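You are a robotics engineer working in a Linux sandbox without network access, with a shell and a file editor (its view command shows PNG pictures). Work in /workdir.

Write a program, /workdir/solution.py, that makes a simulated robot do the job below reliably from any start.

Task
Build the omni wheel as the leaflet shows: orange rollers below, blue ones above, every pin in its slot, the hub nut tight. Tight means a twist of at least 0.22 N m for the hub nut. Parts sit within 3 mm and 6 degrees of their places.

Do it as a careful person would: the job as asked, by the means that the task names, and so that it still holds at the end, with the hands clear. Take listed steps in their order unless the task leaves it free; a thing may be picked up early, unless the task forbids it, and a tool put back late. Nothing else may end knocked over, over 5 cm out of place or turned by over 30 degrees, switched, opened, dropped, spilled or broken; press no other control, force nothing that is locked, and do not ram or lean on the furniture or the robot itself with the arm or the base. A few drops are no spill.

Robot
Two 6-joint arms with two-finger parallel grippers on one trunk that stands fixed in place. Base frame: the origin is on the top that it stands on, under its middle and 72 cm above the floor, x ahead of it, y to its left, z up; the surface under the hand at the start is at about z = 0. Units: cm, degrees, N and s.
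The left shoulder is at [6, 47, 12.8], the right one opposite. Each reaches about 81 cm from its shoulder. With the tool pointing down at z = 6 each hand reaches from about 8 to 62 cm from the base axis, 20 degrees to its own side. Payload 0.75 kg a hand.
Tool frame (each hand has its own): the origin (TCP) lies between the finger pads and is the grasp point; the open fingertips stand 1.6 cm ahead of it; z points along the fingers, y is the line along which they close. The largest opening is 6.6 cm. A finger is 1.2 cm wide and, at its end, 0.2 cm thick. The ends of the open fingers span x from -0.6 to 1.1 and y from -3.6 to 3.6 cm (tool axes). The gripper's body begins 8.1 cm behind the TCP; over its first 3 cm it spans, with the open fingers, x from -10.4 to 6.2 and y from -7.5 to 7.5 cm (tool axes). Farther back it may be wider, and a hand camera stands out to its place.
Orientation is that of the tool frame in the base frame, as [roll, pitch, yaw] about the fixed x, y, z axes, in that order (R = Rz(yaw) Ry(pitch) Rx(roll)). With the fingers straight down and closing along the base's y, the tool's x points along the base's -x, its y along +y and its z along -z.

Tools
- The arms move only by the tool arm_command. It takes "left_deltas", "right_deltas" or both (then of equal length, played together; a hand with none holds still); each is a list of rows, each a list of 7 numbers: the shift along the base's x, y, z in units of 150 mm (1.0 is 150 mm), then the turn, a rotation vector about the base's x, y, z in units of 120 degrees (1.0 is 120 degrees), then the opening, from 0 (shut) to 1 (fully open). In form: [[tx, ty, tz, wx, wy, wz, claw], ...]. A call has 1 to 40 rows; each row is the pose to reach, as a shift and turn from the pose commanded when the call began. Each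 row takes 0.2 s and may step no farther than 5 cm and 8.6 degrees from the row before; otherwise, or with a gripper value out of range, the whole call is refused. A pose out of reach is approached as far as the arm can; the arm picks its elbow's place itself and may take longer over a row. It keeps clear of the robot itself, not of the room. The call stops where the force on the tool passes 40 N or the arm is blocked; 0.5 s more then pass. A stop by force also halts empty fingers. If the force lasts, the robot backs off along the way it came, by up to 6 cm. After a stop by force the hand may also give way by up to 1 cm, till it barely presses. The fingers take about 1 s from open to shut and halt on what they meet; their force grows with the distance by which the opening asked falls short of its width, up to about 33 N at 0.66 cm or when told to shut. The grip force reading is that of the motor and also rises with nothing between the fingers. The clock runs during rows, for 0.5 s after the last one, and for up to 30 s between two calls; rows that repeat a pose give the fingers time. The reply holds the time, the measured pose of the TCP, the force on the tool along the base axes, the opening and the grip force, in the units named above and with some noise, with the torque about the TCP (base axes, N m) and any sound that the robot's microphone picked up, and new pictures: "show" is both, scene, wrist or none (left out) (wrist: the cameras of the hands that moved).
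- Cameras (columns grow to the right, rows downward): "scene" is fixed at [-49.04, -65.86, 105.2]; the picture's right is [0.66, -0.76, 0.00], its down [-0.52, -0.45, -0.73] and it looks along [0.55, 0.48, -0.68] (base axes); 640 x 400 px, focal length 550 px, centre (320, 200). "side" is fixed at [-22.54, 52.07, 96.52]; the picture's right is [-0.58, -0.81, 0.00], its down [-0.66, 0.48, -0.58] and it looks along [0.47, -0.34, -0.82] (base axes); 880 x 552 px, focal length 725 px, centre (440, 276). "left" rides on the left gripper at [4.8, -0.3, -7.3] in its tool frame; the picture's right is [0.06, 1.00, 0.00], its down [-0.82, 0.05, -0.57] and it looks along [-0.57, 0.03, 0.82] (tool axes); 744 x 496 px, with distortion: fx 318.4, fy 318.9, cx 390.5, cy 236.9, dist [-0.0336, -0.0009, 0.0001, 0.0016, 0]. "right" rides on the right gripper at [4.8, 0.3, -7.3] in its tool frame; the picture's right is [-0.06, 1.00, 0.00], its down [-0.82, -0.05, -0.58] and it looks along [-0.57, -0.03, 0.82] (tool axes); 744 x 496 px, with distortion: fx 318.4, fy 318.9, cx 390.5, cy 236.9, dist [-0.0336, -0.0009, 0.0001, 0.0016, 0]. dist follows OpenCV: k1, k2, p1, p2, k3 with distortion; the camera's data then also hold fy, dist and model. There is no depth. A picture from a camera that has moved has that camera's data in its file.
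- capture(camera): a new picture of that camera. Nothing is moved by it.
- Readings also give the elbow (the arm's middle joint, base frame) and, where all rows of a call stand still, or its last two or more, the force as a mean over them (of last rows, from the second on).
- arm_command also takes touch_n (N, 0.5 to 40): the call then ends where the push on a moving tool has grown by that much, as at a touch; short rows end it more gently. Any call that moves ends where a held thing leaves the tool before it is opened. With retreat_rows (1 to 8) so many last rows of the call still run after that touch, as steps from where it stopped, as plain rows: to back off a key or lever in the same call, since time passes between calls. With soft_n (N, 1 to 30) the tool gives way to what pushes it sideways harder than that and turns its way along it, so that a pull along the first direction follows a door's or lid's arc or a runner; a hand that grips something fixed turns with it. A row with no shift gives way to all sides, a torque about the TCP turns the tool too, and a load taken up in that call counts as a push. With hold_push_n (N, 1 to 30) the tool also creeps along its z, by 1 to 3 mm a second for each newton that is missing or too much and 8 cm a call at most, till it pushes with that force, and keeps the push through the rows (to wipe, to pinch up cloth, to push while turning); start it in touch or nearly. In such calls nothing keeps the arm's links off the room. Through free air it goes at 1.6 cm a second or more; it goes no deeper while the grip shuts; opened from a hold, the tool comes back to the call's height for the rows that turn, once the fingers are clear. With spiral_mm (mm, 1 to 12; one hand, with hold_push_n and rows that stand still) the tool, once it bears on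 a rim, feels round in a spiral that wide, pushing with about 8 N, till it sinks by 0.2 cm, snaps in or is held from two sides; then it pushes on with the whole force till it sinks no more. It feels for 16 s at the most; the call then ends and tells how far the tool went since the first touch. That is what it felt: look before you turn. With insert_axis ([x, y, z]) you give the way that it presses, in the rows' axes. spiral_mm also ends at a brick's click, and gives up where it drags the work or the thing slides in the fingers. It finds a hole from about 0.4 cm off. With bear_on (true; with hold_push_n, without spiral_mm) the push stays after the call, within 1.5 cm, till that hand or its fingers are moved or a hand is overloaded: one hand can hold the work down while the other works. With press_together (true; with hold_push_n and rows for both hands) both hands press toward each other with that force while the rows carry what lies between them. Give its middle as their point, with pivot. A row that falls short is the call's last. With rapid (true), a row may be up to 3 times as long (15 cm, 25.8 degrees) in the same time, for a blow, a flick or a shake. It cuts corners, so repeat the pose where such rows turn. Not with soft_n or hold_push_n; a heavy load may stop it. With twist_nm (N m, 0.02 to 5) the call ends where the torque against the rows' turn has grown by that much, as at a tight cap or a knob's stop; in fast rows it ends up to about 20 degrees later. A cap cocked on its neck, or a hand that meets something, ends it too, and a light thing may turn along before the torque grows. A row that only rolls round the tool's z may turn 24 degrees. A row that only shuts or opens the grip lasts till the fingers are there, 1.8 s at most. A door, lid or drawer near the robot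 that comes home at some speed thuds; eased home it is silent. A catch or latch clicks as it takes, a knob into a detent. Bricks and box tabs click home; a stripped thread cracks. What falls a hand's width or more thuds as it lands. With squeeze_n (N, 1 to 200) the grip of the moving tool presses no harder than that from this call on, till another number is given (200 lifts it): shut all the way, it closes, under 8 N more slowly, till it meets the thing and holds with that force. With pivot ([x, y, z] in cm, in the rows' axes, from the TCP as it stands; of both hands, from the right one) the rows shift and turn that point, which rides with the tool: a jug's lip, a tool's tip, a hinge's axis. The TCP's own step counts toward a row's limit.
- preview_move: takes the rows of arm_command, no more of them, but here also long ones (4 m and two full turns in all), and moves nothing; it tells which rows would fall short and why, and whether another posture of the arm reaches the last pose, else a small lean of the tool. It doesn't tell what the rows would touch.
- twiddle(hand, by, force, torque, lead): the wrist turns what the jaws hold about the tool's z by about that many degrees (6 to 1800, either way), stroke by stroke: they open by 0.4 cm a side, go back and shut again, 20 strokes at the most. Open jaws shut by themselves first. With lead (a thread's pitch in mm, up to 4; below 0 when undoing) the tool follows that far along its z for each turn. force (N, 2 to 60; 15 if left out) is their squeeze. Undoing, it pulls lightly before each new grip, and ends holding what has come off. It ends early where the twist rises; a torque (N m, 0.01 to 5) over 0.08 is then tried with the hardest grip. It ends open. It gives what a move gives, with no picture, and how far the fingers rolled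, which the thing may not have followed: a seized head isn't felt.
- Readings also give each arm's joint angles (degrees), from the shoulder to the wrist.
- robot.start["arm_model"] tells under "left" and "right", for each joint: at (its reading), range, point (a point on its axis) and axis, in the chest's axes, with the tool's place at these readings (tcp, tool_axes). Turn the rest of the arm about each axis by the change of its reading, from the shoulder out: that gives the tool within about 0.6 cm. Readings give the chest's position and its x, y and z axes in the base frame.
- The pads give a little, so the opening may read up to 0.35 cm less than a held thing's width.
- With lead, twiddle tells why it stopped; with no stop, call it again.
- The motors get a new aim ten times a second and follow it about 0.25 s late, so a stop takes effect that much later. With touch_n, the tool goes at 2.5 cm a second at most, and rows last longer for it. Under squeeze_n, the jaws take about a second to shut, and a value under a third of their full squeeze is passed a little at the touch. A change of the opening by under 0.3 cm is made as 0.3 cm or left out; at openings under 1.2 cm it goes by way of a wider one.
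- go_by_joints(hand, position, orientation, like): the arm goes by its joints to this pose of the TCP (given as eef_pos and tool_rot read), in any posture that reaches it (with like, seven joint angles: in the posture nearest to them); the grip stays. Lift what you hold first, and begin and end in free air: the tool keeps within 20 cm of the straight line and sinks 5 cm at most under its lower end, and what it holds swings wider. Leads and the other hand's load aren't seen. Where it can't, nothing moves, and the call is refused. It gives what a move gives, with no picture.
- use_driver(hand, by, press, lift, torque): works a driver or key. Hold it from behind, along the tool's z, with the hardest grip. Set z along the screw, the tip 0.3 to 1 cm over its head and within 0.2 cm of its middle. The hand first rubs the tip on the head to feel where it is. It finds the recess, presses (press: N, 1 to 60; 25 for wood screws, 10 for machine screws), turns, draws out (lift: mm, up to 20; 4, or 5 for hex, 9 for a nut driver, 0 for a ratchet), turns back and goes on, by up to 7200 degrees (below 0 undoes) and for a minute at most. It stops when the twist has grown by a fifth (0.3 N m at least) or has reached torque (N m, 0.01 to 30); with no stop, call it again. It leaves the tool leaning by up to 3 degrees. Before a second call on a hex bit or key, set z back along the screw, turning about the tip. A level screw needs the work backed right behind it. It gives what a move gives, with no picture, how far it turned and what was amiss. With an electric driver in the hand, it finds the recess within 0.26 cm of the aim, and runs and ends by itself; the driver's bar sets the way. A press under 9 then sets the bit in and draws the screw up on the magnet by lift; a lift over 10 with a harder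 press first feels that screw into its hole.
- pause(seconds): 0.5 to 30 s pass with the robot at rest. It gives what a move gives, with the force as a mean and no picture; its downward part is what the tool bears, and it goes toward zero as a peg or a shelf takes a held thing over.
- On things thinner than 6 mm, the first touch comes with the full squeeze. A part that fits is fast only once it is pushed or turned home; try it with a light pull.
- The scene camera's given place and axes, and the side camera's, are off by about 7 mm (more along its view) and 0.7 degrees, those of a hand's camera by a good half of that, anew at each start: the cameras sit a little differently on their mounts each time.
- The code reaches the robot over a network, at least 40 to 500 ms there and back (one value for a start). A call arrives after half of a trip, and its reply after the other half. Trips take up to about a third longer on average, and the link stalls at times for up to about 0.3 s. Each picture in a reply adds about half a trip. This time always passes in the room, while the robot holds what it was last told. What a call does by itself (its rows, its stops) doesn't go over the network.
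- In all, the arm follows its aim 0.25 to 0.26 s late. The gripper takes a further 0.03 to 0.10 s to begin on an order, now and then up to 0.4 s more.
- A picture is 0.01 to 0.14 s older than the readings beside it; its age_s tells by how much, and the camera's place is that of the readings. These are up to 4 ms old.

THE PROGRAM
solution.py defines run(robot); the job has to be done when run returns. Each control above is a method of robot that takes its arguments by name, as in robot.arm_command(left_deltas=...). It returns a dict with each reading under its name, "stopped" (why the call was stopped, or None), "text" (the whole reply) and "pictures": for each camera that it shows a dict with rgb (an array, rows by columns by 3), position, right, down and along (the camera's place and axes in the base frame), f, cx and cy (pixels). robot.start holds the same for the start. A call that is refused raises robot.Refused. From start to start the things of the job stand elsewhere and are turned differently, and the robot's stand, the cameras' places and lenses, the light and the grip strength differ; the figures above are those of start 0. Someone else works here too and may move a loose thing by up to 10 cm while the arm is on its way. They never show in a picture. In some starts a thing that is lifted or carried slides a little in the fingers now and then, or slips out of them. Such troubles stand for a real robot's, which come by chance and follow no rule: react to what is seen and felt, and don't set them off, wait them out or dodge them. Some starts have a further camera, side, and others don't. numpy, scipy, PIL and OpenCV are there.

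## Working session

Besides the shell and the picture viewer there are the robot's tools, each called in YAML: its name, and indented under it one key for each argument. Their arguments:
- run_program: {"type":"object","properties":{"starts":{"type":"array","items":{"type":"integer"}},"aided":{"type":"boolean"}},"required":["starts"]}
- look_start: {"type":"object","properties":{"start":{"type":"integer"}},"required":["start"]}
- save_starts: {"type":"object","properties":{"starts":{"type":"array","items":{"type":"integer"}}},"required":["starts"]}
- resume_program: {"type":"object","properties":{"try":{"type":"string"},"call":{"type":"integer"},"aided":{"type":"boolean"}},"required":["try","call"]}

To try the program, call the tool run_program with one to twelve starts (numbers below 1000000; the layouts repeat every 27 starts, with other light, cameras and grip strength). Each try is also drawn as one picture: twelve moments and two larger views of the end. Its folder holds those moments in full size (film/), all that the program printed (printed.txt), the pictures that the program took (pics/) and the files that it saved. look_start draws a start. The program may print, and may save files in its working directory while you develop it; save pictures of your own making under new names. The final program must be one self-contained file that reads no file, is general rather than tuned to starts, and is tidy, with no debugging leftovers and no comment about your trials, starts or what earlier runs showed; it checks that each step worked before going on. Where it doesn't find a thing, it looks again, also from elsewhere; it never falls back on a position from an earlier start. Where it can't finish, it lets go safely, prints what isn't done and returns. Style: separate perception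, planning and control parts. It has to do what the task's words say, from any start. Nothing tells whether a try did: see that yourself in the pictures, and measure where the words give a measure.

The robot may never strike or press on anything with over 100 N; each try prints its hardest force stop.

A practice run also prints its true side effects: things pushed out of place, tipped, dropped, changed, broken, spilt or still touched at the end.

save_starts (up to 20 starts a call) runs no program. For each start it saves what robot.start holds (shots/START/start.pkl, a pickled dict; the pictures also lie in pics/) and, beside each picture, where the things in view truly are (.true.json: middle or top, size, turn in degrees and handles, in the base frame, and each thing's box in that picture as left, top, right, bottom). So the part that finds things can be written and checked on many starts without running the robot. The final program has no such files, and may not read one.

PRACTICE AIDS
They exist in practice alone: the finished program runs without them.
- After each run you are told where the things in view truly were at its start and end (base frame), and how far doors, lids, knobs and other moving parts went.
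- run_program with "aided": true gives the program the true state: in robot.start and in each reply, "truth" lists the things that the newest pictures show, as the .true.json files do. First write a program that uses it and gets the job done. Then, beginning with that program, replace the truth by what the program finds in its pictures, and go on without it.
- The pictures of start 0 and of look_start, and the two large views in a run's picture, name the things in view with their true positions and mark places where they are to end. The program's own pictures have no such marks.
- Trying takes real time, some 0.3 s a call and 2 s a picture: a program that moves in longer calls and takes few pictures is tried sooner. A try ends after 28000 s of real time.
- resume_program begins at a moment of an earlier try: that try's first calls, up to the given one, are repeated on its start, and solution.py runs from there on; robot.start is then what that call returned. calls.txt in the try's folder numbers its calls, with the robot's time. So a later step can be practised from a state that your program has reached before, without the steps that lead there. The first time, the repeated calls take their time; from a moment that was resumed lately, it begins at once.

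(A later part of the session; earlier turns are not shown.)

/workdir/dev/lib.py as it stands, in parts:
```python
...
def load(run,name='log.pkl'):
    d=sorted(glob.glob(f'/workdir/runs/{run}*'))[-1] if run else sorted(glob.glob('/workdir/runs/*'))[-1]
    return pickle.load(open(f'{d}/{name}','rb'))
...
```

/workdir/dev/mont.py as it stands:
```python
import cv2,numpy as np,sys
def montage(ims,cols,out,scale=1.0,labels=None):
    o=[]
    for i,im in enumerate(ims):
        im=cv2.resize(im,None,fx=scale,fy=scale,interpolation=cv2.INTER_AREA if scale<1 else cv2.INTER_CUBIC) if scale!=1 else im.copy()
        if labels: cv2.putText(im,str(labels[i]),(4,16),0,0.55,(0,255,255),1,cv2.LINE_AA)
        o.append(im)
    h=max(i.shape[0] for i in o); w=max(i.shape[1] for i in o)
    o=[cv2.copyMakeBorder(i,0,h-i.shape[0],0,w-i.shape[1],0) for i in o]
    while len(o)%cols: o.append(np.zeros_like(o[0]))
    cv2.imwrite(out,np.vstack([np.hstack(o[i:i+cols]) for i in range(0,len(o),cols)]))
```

View /workdir/tmp/a.jpg

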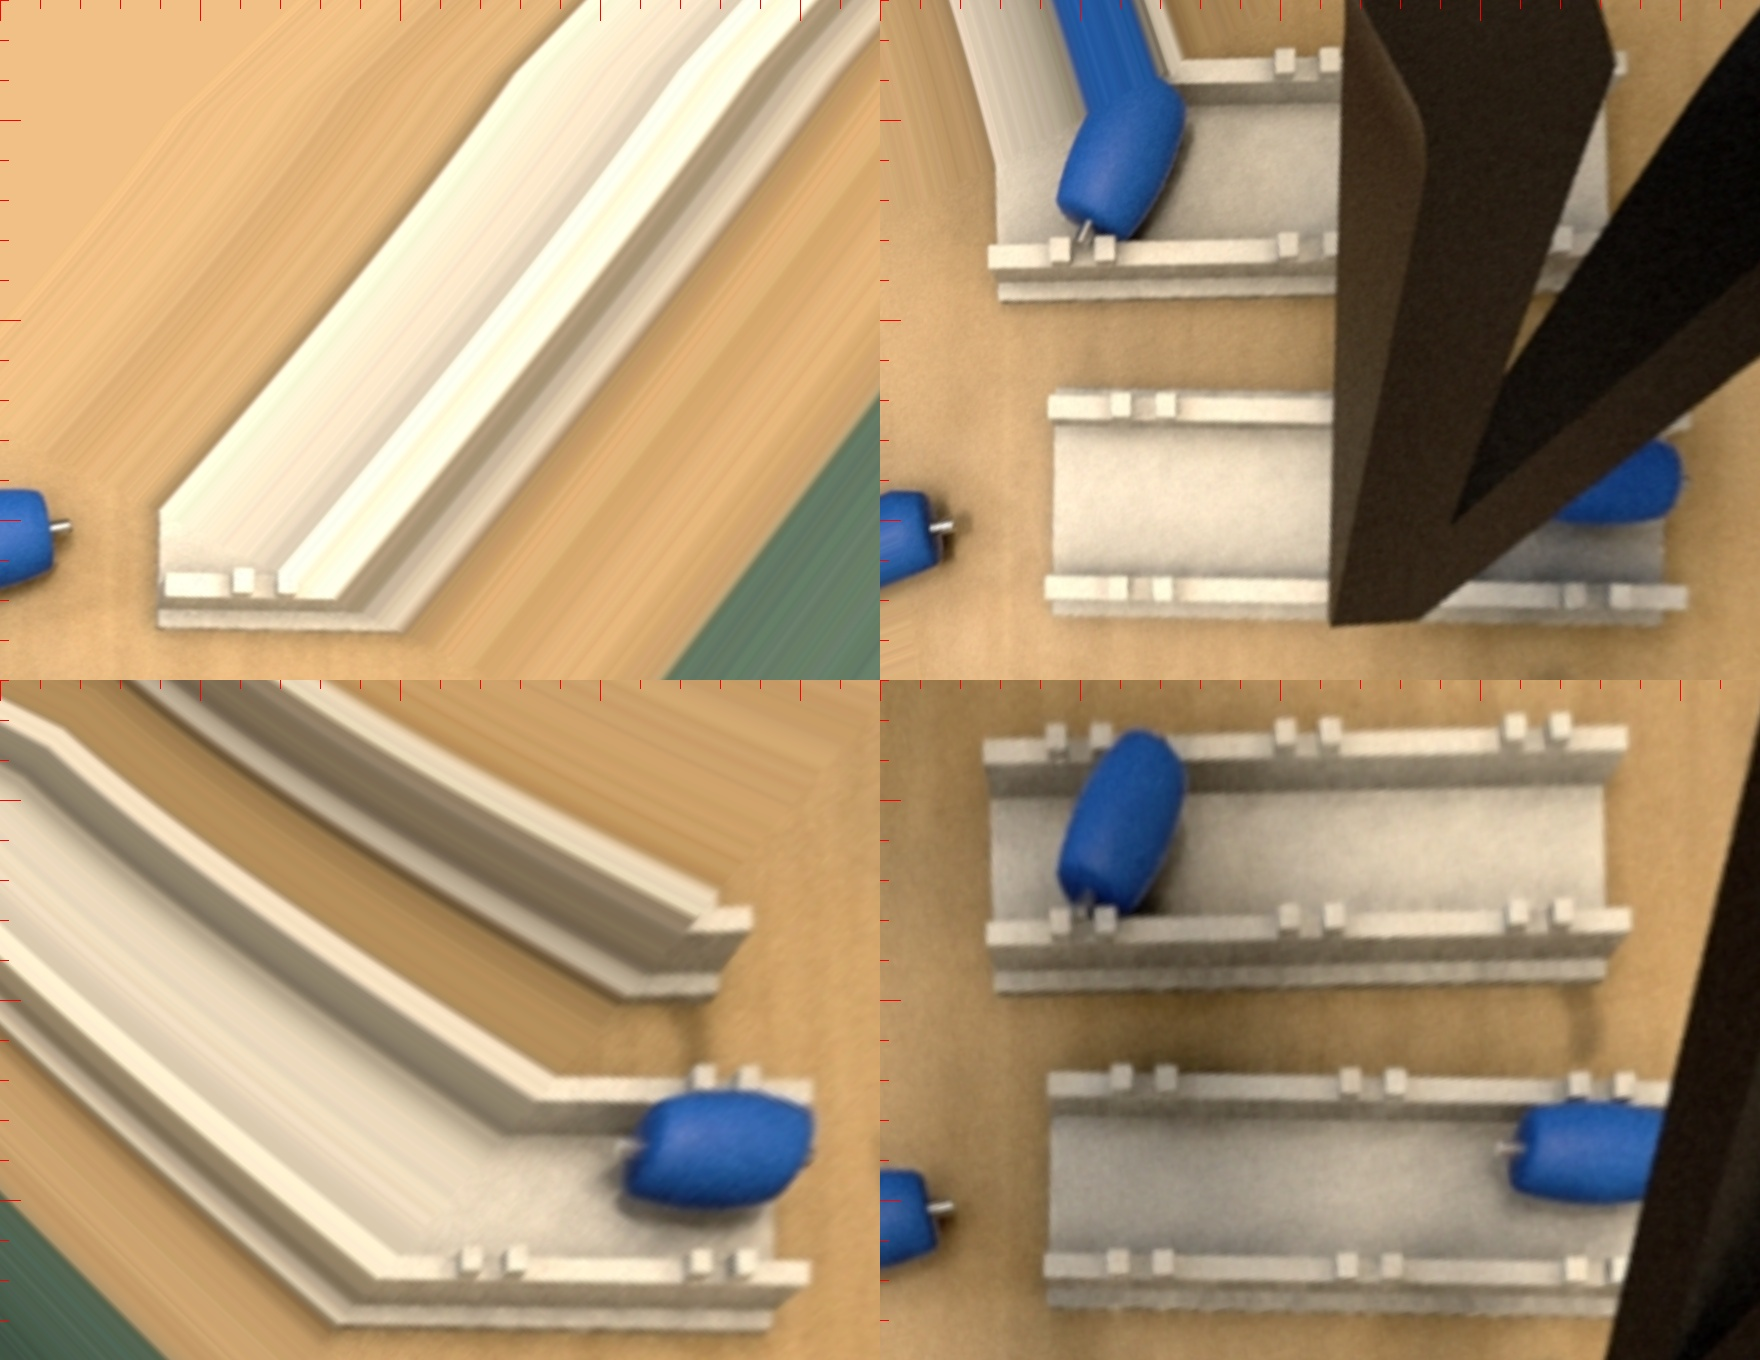

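View /workdir/tmp/b.jpg

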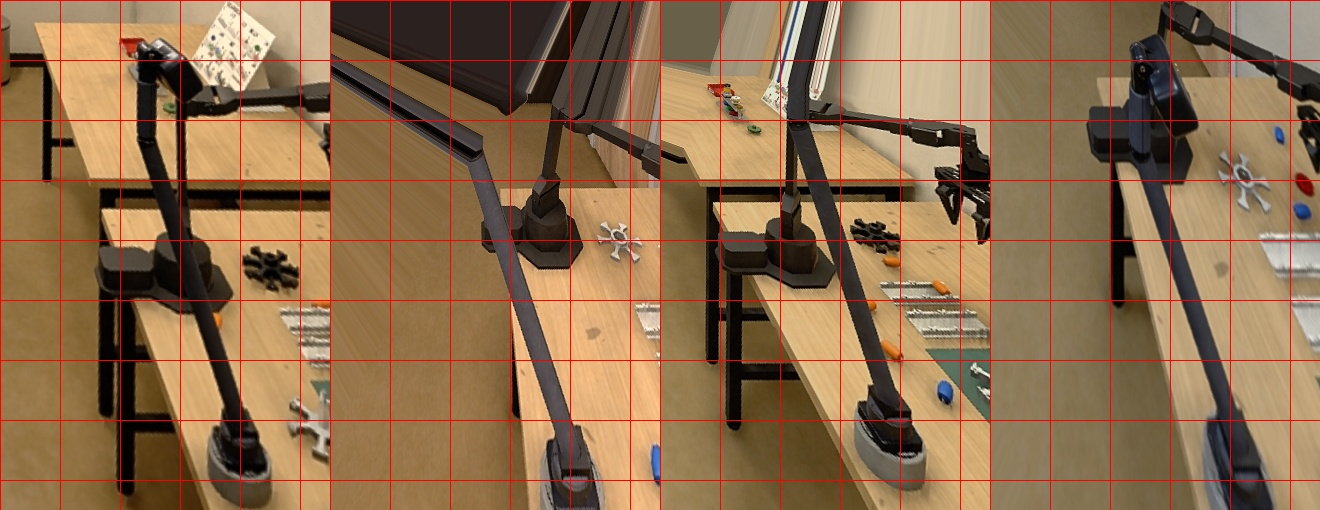

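```bash
cd /workdir && cat > dev/t14.py <<'EOF'
from lib import *
TR=pickle.load(open('/workdir/tmp/truth.pkl','rb'))
rows=[]
for s in range(27):
    st=pickle.load(open(f'/workdir/shots/{s}/start.pkl','rb'))
    for c,p in st['pictures'].items():
        im=cv2.GaussianBlur(p['rgb'],(0,0),1).astype(float); hsv=cv2.cvtColor(im.astype(np.uint8),cv2.COLOR_RGB2HSV_FULL).astype(float)
        H=hsv[...,0]*360/256; S=hsv[...,1]/255; Vv=hsv[...,2]
        f=glob.glob(f'/workdir/shots/{s}/**/*{c}*.true.json',recursive=True)[0]; d=json.load(open(f)); d=d if isinstance(d,list) else d['things']
        wood=(H>20)&(H<70)&(S>.2)&(S<.65)&(Vv>90); w=np.median(im[wood],0)
        o=[];b=[];r=[]
        for t in d:
            if t['name'] in('roller','hub nut') and 'box' in t:
                x0,y0,x1,y1=t['box']
                if x0<0 or y0<0 or x1>im.shape[1] or y1>im.shape[0]: continue
                q=im[y0:y1,x0:x1].reshape(-1,3); sat=(q.max(1)-q.min(1))/(q.max(1)+15); m=np.median(q[sat>=np.quantile(sat,.8)],0)
                if t['name']=='hub nut': r.append(m)
                elif m[2]>m[0]: b.append(m)
                else: o.append(m)
        md=lambda a: np.median(a,0).round() if len(a) else None
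        if c in('left','right') and s%2==0 or s%9==0: print(s,c,'wood',w.round(),'S90 %.2f'%np.quantile(S[(H>15)&(H<70)&(Vv>60)],.9),'or',md(o),'bl',md(b),'red',md(r))
EOF
python3 dev/t14.py
```

```text
0 scene wood [156. 135.  97.] S90 0.64 or [167.  84.  11.] bl [ 30.  68. 125.] red [157.  12.   5.]
0 right wood [152. 141. 100.] S90 0.46 or [124.  62.   5.] bl [ 21.  72. 148.] red None
0 left wood [144. 116.  79.] S90 0.50 or [155.  75.   5.] bl [ 22.  61. 116.] red None
0 side wood [174. 147. 101.] S90 0.63 or [214. 114.  13.] bl [ 31.  80. 148.] red [125.   5.   2.]
2 right wood [194. 160. 111.] S90 0.49 or [232. 120.  14.] bl [ 40.  92. 164.] red None
2 left wood [175. 145.  99.] S90 0.49 or [206. 106.  11.] bl [ 38.  75. 131.] red None
4 right wood [156. 132.  93.] S90 0.65 or [201. 101.   7.] bl [ 26.  70. 130.] red [177.  12.   3.]
4 left wood [163. 137.  90.] S90 0.57 or [208. 105.   6.] bl None red None
6 right wood [217. 175. 119.] S90 0.51 or None bl [ 51.  94. 154.] red [194.  13.   3.]
6 left wood [238. 201. 139.] S90 0.48 or [238. 126.  15.] bl [ 44.  94. 164.] red [183.  13.   3.]
8 right wood [160. 134.  97.] S90 0.48 or [201. 104.   9.] bl [ 29.  73. 139.] red [135.   5.   2.]
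8 left wood [160. 137.  97.] S90 0.45 or [182.  95.   7.] bl [ 24.  66. 130.] red None
9 scene wood [175. 151. 113.] S90 0.56 or [174.  88.  17.] bl [ 32.  63. 116.] red None
9 right wood [170. 141.  94.] S90 0.76 or None bl None red None
9 left wood [202. 168. 119.] S90 0.48 or [235. 120.  12.] bl [ 35.  78. 143.] red None
9 side wood [189. 151. 104.] S90 0.72 or [228. 110.  12.] bl [ 47.  84. 139.] red [133.   8.   5.]
10 right wood [186. 151. 104.] S90 0.48 or [183.  95.  10.] bl [ 32.  78. 144.] red [158.   8.   2.]
10 left wood [155. 132.  90.] S90 0.45 or [162.  87.   7.] bl [ 29.  70. 128.] red [114.   6.   2.]
12 right wood [216. 175. 123.] S90 0.46 or [234. 125.  22.] bl [ 56. 106. 186.] red [171.  10.   3.]
12 left wood [242. 189. 133.] S90 0.51 or [250. 135.  31.] bl None red None
14 right wood [189. 150. 103.] S90 0.52 or [156.  77.  12.] bl [ 47.  86. 146.] red [143.   6.   2.]
14 left wood [207. 165. 116.] S90 0.51 or [219. 107.  16.] bl [ 50.  86. 142.] red None
16 right wood [151. 128.  86.] S90 0.49 or [175.  89.   5.] bl [ 25.  68. 126.] red None
16 left wood [152. 127.  84.] S90 0.52 or [175.  87.   5.] bl [ 24.  62. 112.] red None
18 scene wood [196. 166. 122.] S90 0.56 or [196. 106.  25.] bl [ 62. 102. 177.] red [196.  26.  12.]
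18 right wood [195. 157. 112.] S90 0.45 or [166.  92.  21.] bl [ 41.  89. 163.] red [151.   6.   2.]
18 left wood [182. 146. 104.] S90 0.46 or [186.  97.  16.] bl [ 44.  88. 158.] red None
18 side wood [182. 162. 122.] S90 0.40 or [164.  84.   9.] bl [ 40.  77. 142.] red [116.  14.   9.]
20 right wood [161. 136.  96.] S90 0.45 or [185.  96.   8.] bl [ 30.  76. 140.] red [124.   5.   2.]
20 left wood [197. 166. 119.] S90 0.43 or [225. 121.  14.] bl [ 33.  82. 155.] red None
22 right wood [216. 175. 115.] S90 0.51 or [238. 122.  11.] bl [ 39.  88. 153.] red [172.   9.   2.]
22 left wood [209. 173. 122.] S90 0.51 or [238. 122.  16.] bl [ 45.  78. 131.] red None
24 right wood [205. 168. 114.] S90 0.50 or None bl [ 44.  88. 150.] red [177.  10.   2.]
24 left wood [234. 190. 130.] S90 0.50 or [253. 140.  20.] bl [ 57. 108. 176.] red None
26 right wood [134. 111.  77.] S90 0.47 or [147.  74.   6.] bl [ 19.  57. 109.] red [104.   3.   1.]
26 left wood [167. 146. 108.] S90 0.38 or [209. 116.  14.] bl [ 35.  58. 108.] red None
```

```bash
cd /workdir && ls && wc -l src/* dev/* && cat src/00_head.py src/10_geometry.py src/15_arm.py
```

```text
dev
pics
runs
shots
solution.py
src
start0
tmp
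   12 src/00_head.py
   88 src/10_geometry.py
   69 src/15_arm.py
  193 src/20_shapes.py
  178 src/30_vision.py
   57 src/35_calib.py
   93 src/60_hand.py
   35 dev/base0.py
   10 dev/build.sh
   27 dev/kin0.py
   41 dev/lib.py
   47 dev/meas.py
   11 dev/mont.py
   18 dev/t1.py
   31 dev/t10.py
    8 dev/t11.py
   28 dev/t12.py
   18 dev/t13.py
   21 dev/t14.py
   36 dev/t2.py
   29 dev/t3.py
   11 dev/t4.py
   20 dev/t5.py
   38 dev/t6.py
   19 dev/t7.py
   14 dev/t8.py
   37 dev/t9.py
   34 dev/x_cal.py
   45 dev/x_ctl.py
   39 dev/x_fric.py
 1307 total
import copy
import math
from dataclasses import dataclass, field

import cv2
import numpy as np
from scipy.ndimage import maximum_filter, minimum_filter
from scipy.optimize import least_squares
from scipy.spatial import ConvexHull
from scipy.spatial.transform import Rotation


# ============================================================================
# Geometry: poses are 4 x 4 matrices, lengths cm, angles degrees
# ============================================================================

def turn(axis, angle):
    """Pose that turns by the angle about 'x', 'y' or 'z'."""
    c, s = math.cos(math.radians(angle)), math.sin(math.radians(angle))
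    i, j = {"x": (1, 2), "y": (2, 0), "z": (0, 1)}[axis]
    T = np.eye(4)
    T[i, i], T[i, j], T[j, i], T[j, j] = c, -s, s, c
    return T


def shift(x, y=None, z=None):
    T = np.eye(4)
    T[:3, 3] = x if y is None else (x, y, z)
    return T


def pose(rotation, position):
    T = np.eye(4)
    T[:3, :3], T[:3, 3] = rotation, position
    return T


def inv(T):
    return pose(T[:3, :3].T, -T[:3, :3].T @ T[:3, 3])


def apply(T, points):
    return np.asarray(points, float) @ T[:3, :3].T + T[:3, 3]


def rotvec(R):
    return Rotation.from_matrix(R[:3, :3]).as_rotvec(degrees=True)


def from_vector(v):
    """Pose from a shift and a rotation vector."""
    return pose(Rotation.from_rotvec(v[3:], degrees=True).as_matrix(), v[:3])


def to_vector(T):
    return np.r_[T[:3, 3], rotvec(T)]


def unit(v):
    return v / np.maximum(np.linalg.norm(v, axis=-1, keepdims=True), 1e-9)


def norm(v):
    return float(np.linalg.norm(v))


def wrap(angle, period=360.0):
    return (angle + period / 2) % period - period / 2


def heading(v):
    return math.degrees(math.atan2(v[1], v[0]))


def tilt(T):
    """Angle between a pose's z and the vertical."""
    return math.degrees(math.acos(min(1.0, abs(T[2, 2]))))


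def level(T):
    """The pose with its z set upright."""
    return shift(T[:3, 3]) @ turn("z", heading(T[:3, 0]))


def between(A, B, share):
    """The pose that share of the straight way from A to B."""
    return pose(A[:3, :3] @ Rotation.from_rotvec(share * rotvec(inv(A) @ B), degrees=True).as_matrix(),
                A[:3, 3] + share * (B[:3, 3] - A[:3, 3]))


def raised(T, height):
    return shift(0, 0, height) @ T


def apart(A, B):
    """Horizontal distance between two poses."""
    return norm(A[:2, 3] - B[:2, 3])


DOWN = turn("y", 180)
# ============================================================================
# The arm: joints are pan, lift, bend, roll, flex and spin, from the shoulder out
# ============================================================================

UPPER_ARM, ELBOW_OFFSET, FOREARM, HAND_LENGTH = 30.0, 5.94, 30.0, 20.0
JOINT_AXES = "zyyzyz"
LINKS = (np.eye(4), np.eye(4), shift(ELBOW_OFFSET, 0, UPPER_ARM), shift(0, 0, FOREARM), np.eye(4), np.eye(4))
JOINT_LOW = np.array([-165, -95, 30, -80, 12, -168])
JOINT_HIGH = np.array([165, 64, 168, 80, 121, 168])


def chain(root, q):
    """Frames of the six joints and of the tool; root is the shoulder's pose."""
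    frames, T = [], root
    for link, axis, angle in zip(LINKS, JOINT_AXES, q):
        T = T @ link @ turn(axis, angle)
        frames.append(T)
    return frames + [T @ shift(0, 0, HAND_LENGTH)]


def joints_for(root, T):
    """Joint angles (elbow up) for a tool pose, or None if it is out of reach."""
    T = inv(root) @ T
    x, y, z = T[:3, 3] - HAND_LENGTH * T[:3, 2]
    upper = math.hypot(UPPER_ARM, ELBOW_OFFSET)
    cosine = (x * x + y * y + z * z - upper ** 2 - FOREARM ** 2) / (2 * upper * FOREARM)
    if abs(cosine) >= 1:
        return None
    knee, kink = math.acos(cosine), math.atan2(ELBOW_OFFSET, UPPER_ARM)
    lift = math.atan2(math.hypot(x, y), z) - math.atan2(FOREARM * math.sin(knee), upper + FOREARM * cosine) - kink
    pan, lift, bend = np.degrees([math.atan2(y, x), lift, knee + kink])
    M = (turn("z", pan) @ turn("y", lift + bend)).T[:3, :3] @ T[:3, :3]
    wrist = math.atan2(M[1, 2], M[0, 2]), math.acos(np.clip(M[2, 2], -1, 1)), math.atan2(M[2, 1], -M[2, 0])
    return np.r_[pan, lift, bend, np.degrees(wrist)]


def jacobian(frames):
    """Shift (cm) and turn (degrees) of the tool per degree of each joint."""
    axes = np.array([F[:3, "xyz".index(a)] for F, a in zip(frames, JOINT_AXES)])
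    levers = frames[6][:3, 3] - np.array([F[:3, 3] for F in frames[:6]])
    return np.vstack([np.radians(np.cross(axes, levers)).T, axes.T])


class Arm:
    """Where an arm's tool and camera truly are at given joint readings."""

    # How far off the shoulder's pose, the joints' zeros and the camera's mount may be.
    DOUBT = np.r_[0.4, 0.4, 0.2, 0.3, 0.3, 0.05, 2.0, 0.8, 0.8, 3.0, 2.0, 2.5, 0.4, 0.4, 0.4, 0.5, 0.5, 0.5]

    def __init__(self, side, shoulder, mount):
        self.side, self.shoulder = side, np.array(shoulder)
        self.given_root, self.given_mount = shift(shoulder), mount
        self.correct(np.zeros(18))

    def correct(self, errors):
        self.errors, self.zeros = errors, errors[6:12]
        self.root = self.given_root @ from_vector(errors[:6])
        self.mount = self.given_mount @ from_vector(errors[12:])

    def tool(self, q):
        return chain(self.root, q + self.zeros)[6]

    def joints(self, T):
        """Readings at which the tool has this pose, or None if it can't."""
        q = joints_for(self.root, T)
        if q is None:
            return None
        q = q - self.zeros
        return q if (q > JOINT_LOW).all() and (q < JOINT_HIGH).all() else None
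```

```bash
cd /workdir && cat src/20_shapes.py src/30_vision.py
```

```text
# ============================================================================
# Shapes of the parts: edges to look for, and convex solids that hide things
# ============================================================================

def ring(radius, z, sides=6, phase=0.0):
    a = np.radians(phase + 360.0 * np.arange(sides) / sides)
    return np.c_[radius * np.cos(a), radius * np.sin(a), np.full(sides, float(z))]


def hexagon(across_flats, z, phase):
    return ring(across_flats / math.sqrt(3), z, 6, phase)


def at_height(outline, z):
    return np.c_[np.asarray(outline, float)[:, :2], np.full(len(outline), float(z))]


class Shape:
    """Edge samples, round surfaces and convex solids in a part's own frame."""

    def __init__(self, spacing=0.2, face=0.0):
        self.spacing = spacing
        self.face = face   # height of the flat face whose outline tells the part best
        self.points, self.tangents = np.zeros((0, 3)), np.zeros((0, 3))
        self.rounds = []
        self.solids = []

    def add_line(self, corners, closed=False):
        corners = np.asarray(corners, float)
        ends = np.roll(corners, -1, 0) if closed else corners[1:]
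        for a, b in zip(corners, ends):
            n = max(1, round(norm(b - a) / self.spacing))
            along = (np.arange(n)[:, None] + 0.5) / n
            self.points = np.vstack([self.points, a + along * (b - a)])
            self.tangents = np.vstack([self.tangents, np.tile(unit(b - a), (n, 1))])

    def add_circle(self, radius, z, frame=np.eye(4)):
        sides = max(12, round(2 * math.pi * radius / self.spacing))
        self.add_line(apply(frame, ring(radius, z, sides)), closed=True)

    def add_solid(self, *corners):
        planes = ConvexHull(np.vstack(corners)).equations
        self.solids.append(np.unique(planes.round(5), axis=0))

    def add_prism(self, *layers):
        """A convex solid through the given polygons, with all of its edges."""
        for layer in layers:
            self.add_line(layer, closed=True)
        for corners in zip(*layers):
            self.add_line(corners)
        self.add_solid(*layers)

    def add_round(self, profile, frame=np.eye(4)):
        """A convex body of revolution about the frame's z; the profile lists (z, radius)."""
        z, r = np.asarray(profile, float).T
        for z0, z1, r0, r1 in zip(z, z[1:], r, r[1:]):
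            n = max(1, round((z1 - z0) / self.spacing))
            along = (np.arange(n) + 0.5) / n
            self.rounds.append((frame, z0 + along * (z1 - z0), r0 + along * (r1 - r0), (r1 - r0) / (z1 - z0)))
        self.add_solid(*[apply(frame, ring(radius, height, 10)) for height, radius in zip(z, r)])

    def add(self, other, T):
        self.points = np.vstack([self.points, apply(T, other.points)])
        self.tangents = np.vstack([self.tangents, other.tangents @ T[:3, :3].T])
        self.rounds += [(T @ frame, *rest) for frame, *rest in other.rounds]
        self.solids += [planes @ inv(T) for planes in other.solids]
        return self

    def edges(self, eye):
        """Edge samples and outlines of the round surfaces, as seen from a point."""
        points, tangents = [self.points], [self.tangents]
        for frame, z, r, slope in self.rounds:
            e = apply(inv(frame), eye)
            cosine = (r + slope * (e[2] - z)) / max(math.hypot(e[0], e[1]), 1e-6)
            seen = np.abs(cosine) < 0.97
            for side in (-1, 1):
                a = math.atan2(e[1], e[0]) + side * np.arccos(cosine[seen])
                out = np.c_[np.cos(a), np.sin(a), 0 * a]
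                points.append(apply(frame, out * r[seen, None] + np.outer(z[seen], (0, 0, 1))))
                tangents.append(unit(out * slope + (0, 0, 1)) @ frame[:3, :3].T)
        return np.vstack(points), np.vstack(tangents)

    def hides(self, eye, points, grow=-0.03):
        """Which points lie behind (or in) the solids, grown by a margin."""
        hidden = np.zeros(len(points), bool)
        rays = points - eye
        for planes in self.solids:
            rate = rays @ planes[:, :3].T
            room = grow - (planes[:, :3] @ eye + planes[:, 3])
            t = room / np.where(np.abs(rate) < 1e-9, 1e-9, rate)
            enter = np.where(rate < 0, t, 0.0).max(1)
            leave = np.where(rate >= 0, t, 1.0).min(1)
            hidden |= enter < np.minimum(leave, 1.0)
        return hidden


def add_star(shape, z0, z1, phase, slotted, core):
    """Six spokes with wedge-shaped ends; the gaps between them point to phase + k * 60 degrees."""
    mirror = turn("z", 30) @ np.diag([1, -1, 1, 1]) @ turn("z", -30)
    tip = math.sqrt(D['rim'] ** 2 - D['gap'] ** 2)
    spoke = D['spoke'] if slotted else D['spoke2']
    root = (core, (core / 2 + spoke) / math.cos(math.radians(30)) - 2 * spoke / math.cos(math.radians(30)))
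    neck = (2 * (D['gap'] * math.cos(math.radians(30)) + spoke), D['gap'])
    half = np.array([root, neck, (tip, D['gap'])])
    arc = ring(D['rim'], 0, 60)[4:7, :2]
    outline = np.vstack([half, arc, apply(mirror, at_height(half[::-1], 0))[:, :2]])
    for k in range(6):
        T = turn("z", phase + 60 * k)
        low, high = apply(T, at_height(outline, z0)), apply(T, at_height(outline, z1))
        shape.add_line(low)
        for z in (z0, z1):
            shape.add_line(apply(T, [(core, -root[1], z), (core, root[1], z)]))
        for i in (0, 1, 2, 6, 7, 8):
            shape.add_line([low[i], high[i]])
        if slotted:
            for part in (high[:2], high[2:7], high[7:]):
                shape.add_line(part)
            for M in (T, T @ mirror):
                for x0, x1 in ((neck[0], SLOT_RADIUS - 0.35), (SLOT_RADIUS + 0.35, tip)):
                    shape.add_line(apply(M, [(x0, D['gap'], z1 - 0.12), (x1, D['gap'], z1 - 0.12)]))
        else:
            shape.add_line(high)
        shape.add_solid(low[[0, 1, 7, 8]], high[[0, 1, 7, 8]], apply(T, [(0, 0, z0), (0, 0, z1)]))
        shape.add_solid(low[1:8], high[1:8] - (0, 0, 0.1 if slotted else 0))
    shape.add_solid(hexagon(2 * core, z0, phase + 30), hexagon(2 * core, z1, phase + 30))


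SLOT_RADIUS = 5.15
D = dict(rim=6.2, gap=1.9, spoke=0.44, spoke2=0.42, core=2.42, hub=1.5, post=1.8, post_z=5.3, post2=1.4, post_z2=5.6, stud=0.5, top=7.6,
         low=1.15, mid0=1.15, mid=2.68, boss=3.0, boss_z=4.1, boss2=2.67, boss_z2=4.3, bore=1.88, z0=0.05, cz0=0.0,
         cov=1.0, cring=2.3, cbore=3.08, ctop=2.1,
         r0=1.15, r2=0.93, rl=1.75, pin=0.175, pinl=2.4, nut=1.95, nuth=1.6, nuthole=0.53)


def make_hub():
    s = Shape(face=D['hub'])
    add_star(s, 0, D['hub'], 0, True, D['core'])
    s.add_prism(hexagon(D['post'], D['hub'], 30), hexagon(D['post'], D['post_z'], 30), hexagon(D['post2'], D['post_z2'], 30))
    s.add_round([(D['post_z2'], D['stud']), (D['top'] - 0.1, D['stud'])])
    s.add_circle(D['stud'] - 0.08, D['top'])
    return s


def make_middle():
    s = Shape(face=D['mid'])
    add_star(s, D['z0'], D['low'], 0, False, D['core'])
    add_star(s, D['mid0'], D['mid'], 30, True, D['core'])
    s.add_solid(ring(D['core'] - 0.1, 0, 12), ring(D['core'] - 0.1, D['mid'], 12))
    s.add_prism(hexagon(D['boss'], D['mid'], 30), hexagon(D['boss'], D['boss_z'], 30), hexagon(D['boss2'], D['boss_z2'], 30))
    s.add_line(hexagon(D['bore'], D['boss_z2'], 30), closed=True)
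    return s


def make_cover():
    s = Shape(face=D['cov'])
    add_star(s, D['cz0'], D['cov'], 30, False, D['cring'] - 0.1)
    s.add_round([(0, D['cring']), (D['ctop'], D['cring'])])
    s.add_circle(D['cring'], D['ctop'])
    s.add_line(hexagon(D['cbore'], D['ctop'], 30), closed=True)
    return s


def make_roller():
    s = Shape(0.12)
    frame = turn("y", 90)
    x = np.linspace(-1, 1, 9) * (D['rl'] - 0.1)
    s.add_round(np.c_[x, D['r0'] - (D['r0'] - D['r2']) * (x / x[-1]) ** 2], frame)
    for end in (-1, 1):
        s.add_circle(D['r2'] - 0.03, end * (D['rl'] - 0.03), frame)
        s.add_round([(z, D['pin']) for z in sorted((end * D['rl'], end * D['pinl']))], frame)
        s.add_circle(D['pin'], end * D['pinl'], frame)
    return s


def make_nut():
    s = Shape(0.15)
    s.add_round([(0, D['nut']), (D['nuth'], D['nut'])])
    s.add_circle(D['nut'], 0)
    s.add_circle(D['nut'], D['nuth'])
    s.add_circle(D['nuthole'], D['nuth'])
    return s


def make_fingers(opening):
    """Both fingers in the tool frame: their outlines as the hand's camera sees them, and their bulk."""
    s = Shape(0.1)
    outline = np.array([(1.93, 1.91, -3.6), (0.81, 0.02, 1.6), (-0.21, 0.01, 1.59), (-2.1, 0.52, -3.6)])
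    bulk = np.vstack([outline, [(0.81, 0.2, 1.6), (-0.21, 0.2, 1.6), (-2.9, 0.55, -5.5), (2.6, 0.6, -5.5),
                                (2.6, 3.0, -5.5), (-2.9, 3.0, -5.5)]])
    for side in (-1, 1):
        s.add_line((outline + (0, opening / 2, 0)) * (1, side, 1))
        s.add_solid((bulk + (0, opening / 2, 0)) * (1, side, 1))
    return s
# ============================================================================
# Perception, part 1: pictures, and fitting a shape's edges to them
# ============================================================================

class View:
    """One picture; self.T is the camera's pose in the base frame."""

    def __init__(self, picture):
        self.rgb = picture["rgb"]
        self.size = np.array(self.rgb.shape[1::-1])
        self.f = np.array([picture["f"], picture.get("fy", picture["f"])])
        self.centre = np.array([picture["cx"], picture["cy"]])
        self.dist = np.array(picture.get("dist", np.zeros(5)), float)
        axes = np.c_[picture["right"], picture["down"], picture["along"]]
        self.T = pose(Rotation.from_matrix(axes).as_matrix(), picture["position"])
        self.blockers = []
        self.tones = np.sqrt(cv2.GaussianBlur(self.rgb.astype(np.float32), (0, 0), 0.6) + 6.0)

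    @property
    def eye(self):
        return self.T[:3, 3]

    def pixels(self, points):
        """Pixels of base-frame points, and whether they are in the picture."""
        p = apply(inv(self.T), points)
        x, y = (p[..., :2] / np.maximum(p[..., 2:], 1e-3)).T
        k1, k2, p1, p2, _ = self.dist
        r2 = np.minimum(x * x + y * y, 4.0)
        gain = 1 + k1 * r2 + k2 * r2 * r2
        bent = np.stack([x * gain + 2 * p1 * x * y + p2 * (r2 + 2 * x * x),
                         y * gain + p1 * (r2 + 2 * y * y) + 2 * p2 * x * y]).T
        uv = bent * self.f + self.centre
        return uv, (p[..., 2] > 0.5) & (uv > 3).all(-1) & (uv < self.size - 4).all(-1)

    def rays(self, uv):
        K = np.array([[self.f[0], 0, self.centre[0]], [0, self.f[1], self.centre[1]], [0, 0, 1]])
        xy = cv2.undistortPoints(np.asarray(uv, float).reshape(-1, 1, 2), K, self.dist)[:, 0]
        return unit(np.c_[xy, np.ones(len(xy))] @ self.T[:3, :3].T)

    def on_plane(self, uv, z):
        rays = self.rays(uv)
        return self.eye + rays * ((z - self.eye[2]) / np.minimum(rays[:, 2:], -1e-3))

    def sample(self, image, uv):
        uv = np.asarray(uv, np.float32)
        flat = uv.reshape(-1, 2)
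        flat = np.pad(flat, ((0, -len(flat) % 1024), (0, 0))).reshape(-1, 1024, 2)
        values = cv2.remap(image, flat, None, cv2.INTER_LINEAR, borderMode=cv2.BORDER_REPLICATE)
        return values.reshape(-1, *image.shape[2:])[:uv.size // 2].reshape(uv.shape[:-1] + image.shape[2:])

    def sees(self, points, others=()):
        """Which base-frame points are in the picture and not behind a known thing."""
        seen = self.pixels(points)[1]
        for shape, T in [*self.blockers, *others]:
            back = inv(T)
            seen[seen] = ~shape.hides(apply(back, self.eye), apply(back, points[seen]), grow=0.08)
        return seen


class HandView(View):
    """A picture of a hand's camera, placed by what is known of the arm."""

    def __init__(self, picture, arm, q, opening):
        super().__init__(picture)
        self.arm, self.q, self.fingers = arm, q, make_fingers(opening)
        self.place()

    def place(self):
        self.tool = self.arm.tool(self.q)
        self.T = self.tool @ self.arm.mount
        self.blockers = [(self.fingers, self.tool)]


def visible_edges(view, shape, T, others=()):
    eye = apply(inv(T), view.eye)
    points, tangents = shape.edges(eye)
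    keep = np.linalg.norm(np.cross(tangents, unit(points - eye)), axis=1) > 0.3
    keep[keep] = view.sees(apply(T, points[keep]), others)
    keep[keep] = ~shape.hides(eye, points[keep])
    return points[keep], tangents[keep]


def edge_normals(view, T, points, tangents):
    uv = view.pixels(apply(T, points))[0]
    along = unit(view.pixels(apply(T, points + 0.02 * tangents))[0] - uv)
    return uv, along[:, ::-1] * (1, -1)


def edge_candidates(view, uv, normals, reach):
    """For each sample, the offsets (px) and strengths of the picture's edges along its normal."""
    steps = np.arange(-reach - 1.5, reach + 1.6, 1.0)
    sideways = normals[:, ::-1] * (1, -1)
    line = uv[:, None] + steps[:, None] * normals[:, None]
    profile = sum(view.sample(view.tones, line + k * sideways[:, None]) for k in (-1.3, 0, 1.3)) / 3
    slope = np.linalg.norm(np.diff(profile, axis=1), axis=2)
    before, here, after = slope[:, :-2], slope[:, 1:-1], slope[:, 2:]
    peak = (here >= before) & (here > after)
    offsets = steps[1:-2] + 0.5 + 0.5 * (before - after) / np.minimum(before - 2 * here + after, -1e-6) * peak
    return offsets, peak * np.clip((here - 0.2) / 0.8, 0, 1) * (0.6 + 0.4 * np.minimum(here / 2.5, 1))


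@dataclass
class Fit:
    T: np.ndarray
    support: float   # share of the expected edges that the picture has
    count: int       # number of edge samples in view


def fit_shape(view, shape, T, spread, reach=8, others=(), expected=None):
    """Pose near T at which the shape's edges lie on the picture's.

    spread holds the uncertainty of the expected pose (T, if none is given): three shifts and
    three turns, in the shape's own axes.
    """
    back = inv(T if expected is None else expected)
    stiffness = np.diag(1 / np.square(spread))
    support, points = 0.0, []
    for window in (reach, max(3, reach // 2), 3):
        points, tangents = visible_edges(view, shape, T, others)
        if len(points) < 8:
            return Fit(T, 0.0, len(points))
        uv, normals = edge_normals(view, T, points, tangents)
        offsets, strength = edge_candidates(view, uv, normals, window)
        nudges = np.eye(6) * 1e-2
        J = np.stack([((view.pixels(apply(T @ from_vector(n), points))[0] - uv) * normals).sum(1) * 1e2
                      for n in nudges], 1)
        drift, step = to_vector(back @ T), np.zeros(6)
        for sigma in np.geomspace(max(window / 2, 1), max(window / 5, 0.7), 6):
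            miss = offsets - (J @ step)[:, None]
            w = strength * np.exp(-0.5 * (miss / sigma) ** 2)
            w /= w.sum(1, keepdims=True) + 0.15
            gain = 0.15 / sigma ** 2
            H = gain * (J.T * w.sum(1)) @ J + stiffness
            step = np.linalg.solve(H, gain * J.T @ (w * offsets).sum(1) - stiffness @ drift)
        T = T @ from_vector(step)
        miss = offsets - (J @ step)[:, None]
        support = float((np.minimum(strength * 2, 1) * np.exp(-0.5 * (miss / 0.9) ** 2)).max(1).mean())
    return Fit(T, support, len(points))


def flattened(view, frame, low, high, scale, others=()):
    """The picture's tones on a rectangle of the frame's xy-plane, and where that plane is in sight."""
    x, y = (np.arange(a, b, 1 / scale) for a, b in zip(low, high))
    grid = apply(frame, np.stack(np.meshgrid(x, y, [0.0]), -1).reshape(-1, 3))
    tones = view.sample(view.tones, view.pixels(grid)[0]).reshape(len(y), len(x), 3)
    return tones, view.sees(grid, others).reshape(len(y), len(x))


def likely_poses(view, shape, frame, low, high, yaws, count, others=(), scale=5.0, slack=0.2):
    """Poses on a rectangle of the frame's xy-plane at which the edges of the shape's face suit the picture best."""
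    tones, seen = flattened(view, frame @ shift(0, 0, shape.face), low, high, scale, others)
    gx, gy = cv2.Sobel(tones, cv2.CV_32F, 1, 0) / 8, cv2.Sobel(tones, cv2.CV_32F, 0, 1) / 8
    doubled = np.dstack([(gx * gx - gy * gy).sum(2), 2 * (gx * gy).sum(2)])
    size = np.linalg.norm(doubled, axis=2, keepdims=True) + 1e-6
    doubled *= np.clip((np.sqrt(size) - 0.1) / 0.5, 0, 1) / size * minimum_filter(seen, 5)[..., None]
    doubled = cv2.GaussianBlur(doubled, (0, 0), slack * scale)
    on_face = (np.abs(shape.points[:, 2] - shape.face) < 0.05) & (np.abs(shape.tangents[:, 2]) < 0.1)
    half = math.ceil(np.linalg.norm(shape.points[on_face, :2], axis=1).max() * scale) + 1
    scores = []
    for yaw in yaws:
        u, v = np.round(apply(turn("z", yaw), shape.points[on_face])[:, :2] * scale + half).astype(int).T
        angle = 2 * np.arctan2(*apply(turn("z", yaw + 90), shape.tangents[on_face]).T[1::-1])
        pattern = np.zeros((2, 2 * half + 1, 2 * half + 1), np.float32)
        np.add.at(pattern[0], (v, u), np.cos(angle))
        np.add.at(pattern[1], (v, u), np.sin(angle))
        scores.append(sum(cv2.filter2D(doubled[..., k], -1, pattern[k], borderType=cv2.BORDER_CONSTANT)
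                          for k in (0, 1)) / len(u))
    best, best_yaw = np.max(scores, 0), np.argmax(scores, 0)
    peaks = np.argwhere((best == maximum_filter(best, round(1.5 * scale))) & (best > 0.05))
    return [(best[v, u], frame @ shift(low[0] + u / scale, low[1] + v / scale, 0) @ turn("z", yaws[best_yaw[v, u]]))
            for v, u in sorted(peaks, key=lambda p: -best[tuple(p)])[:count]]


def home_in(view, shape, T, spread, others=(), slack=0.7):
    """Fit from a guess whose edges may be off by the slack (cm)."""
    reach = round(np.clip(slack * view.f[0] / norm(T[:3, 3] - view.eye), 5, 20))
    rough = fit_shape(view, shape, T, spread, reach, others)
    return fit_shape(view, shape, rough.T, spread, max(4, reach // 2), others, expected=T)
```

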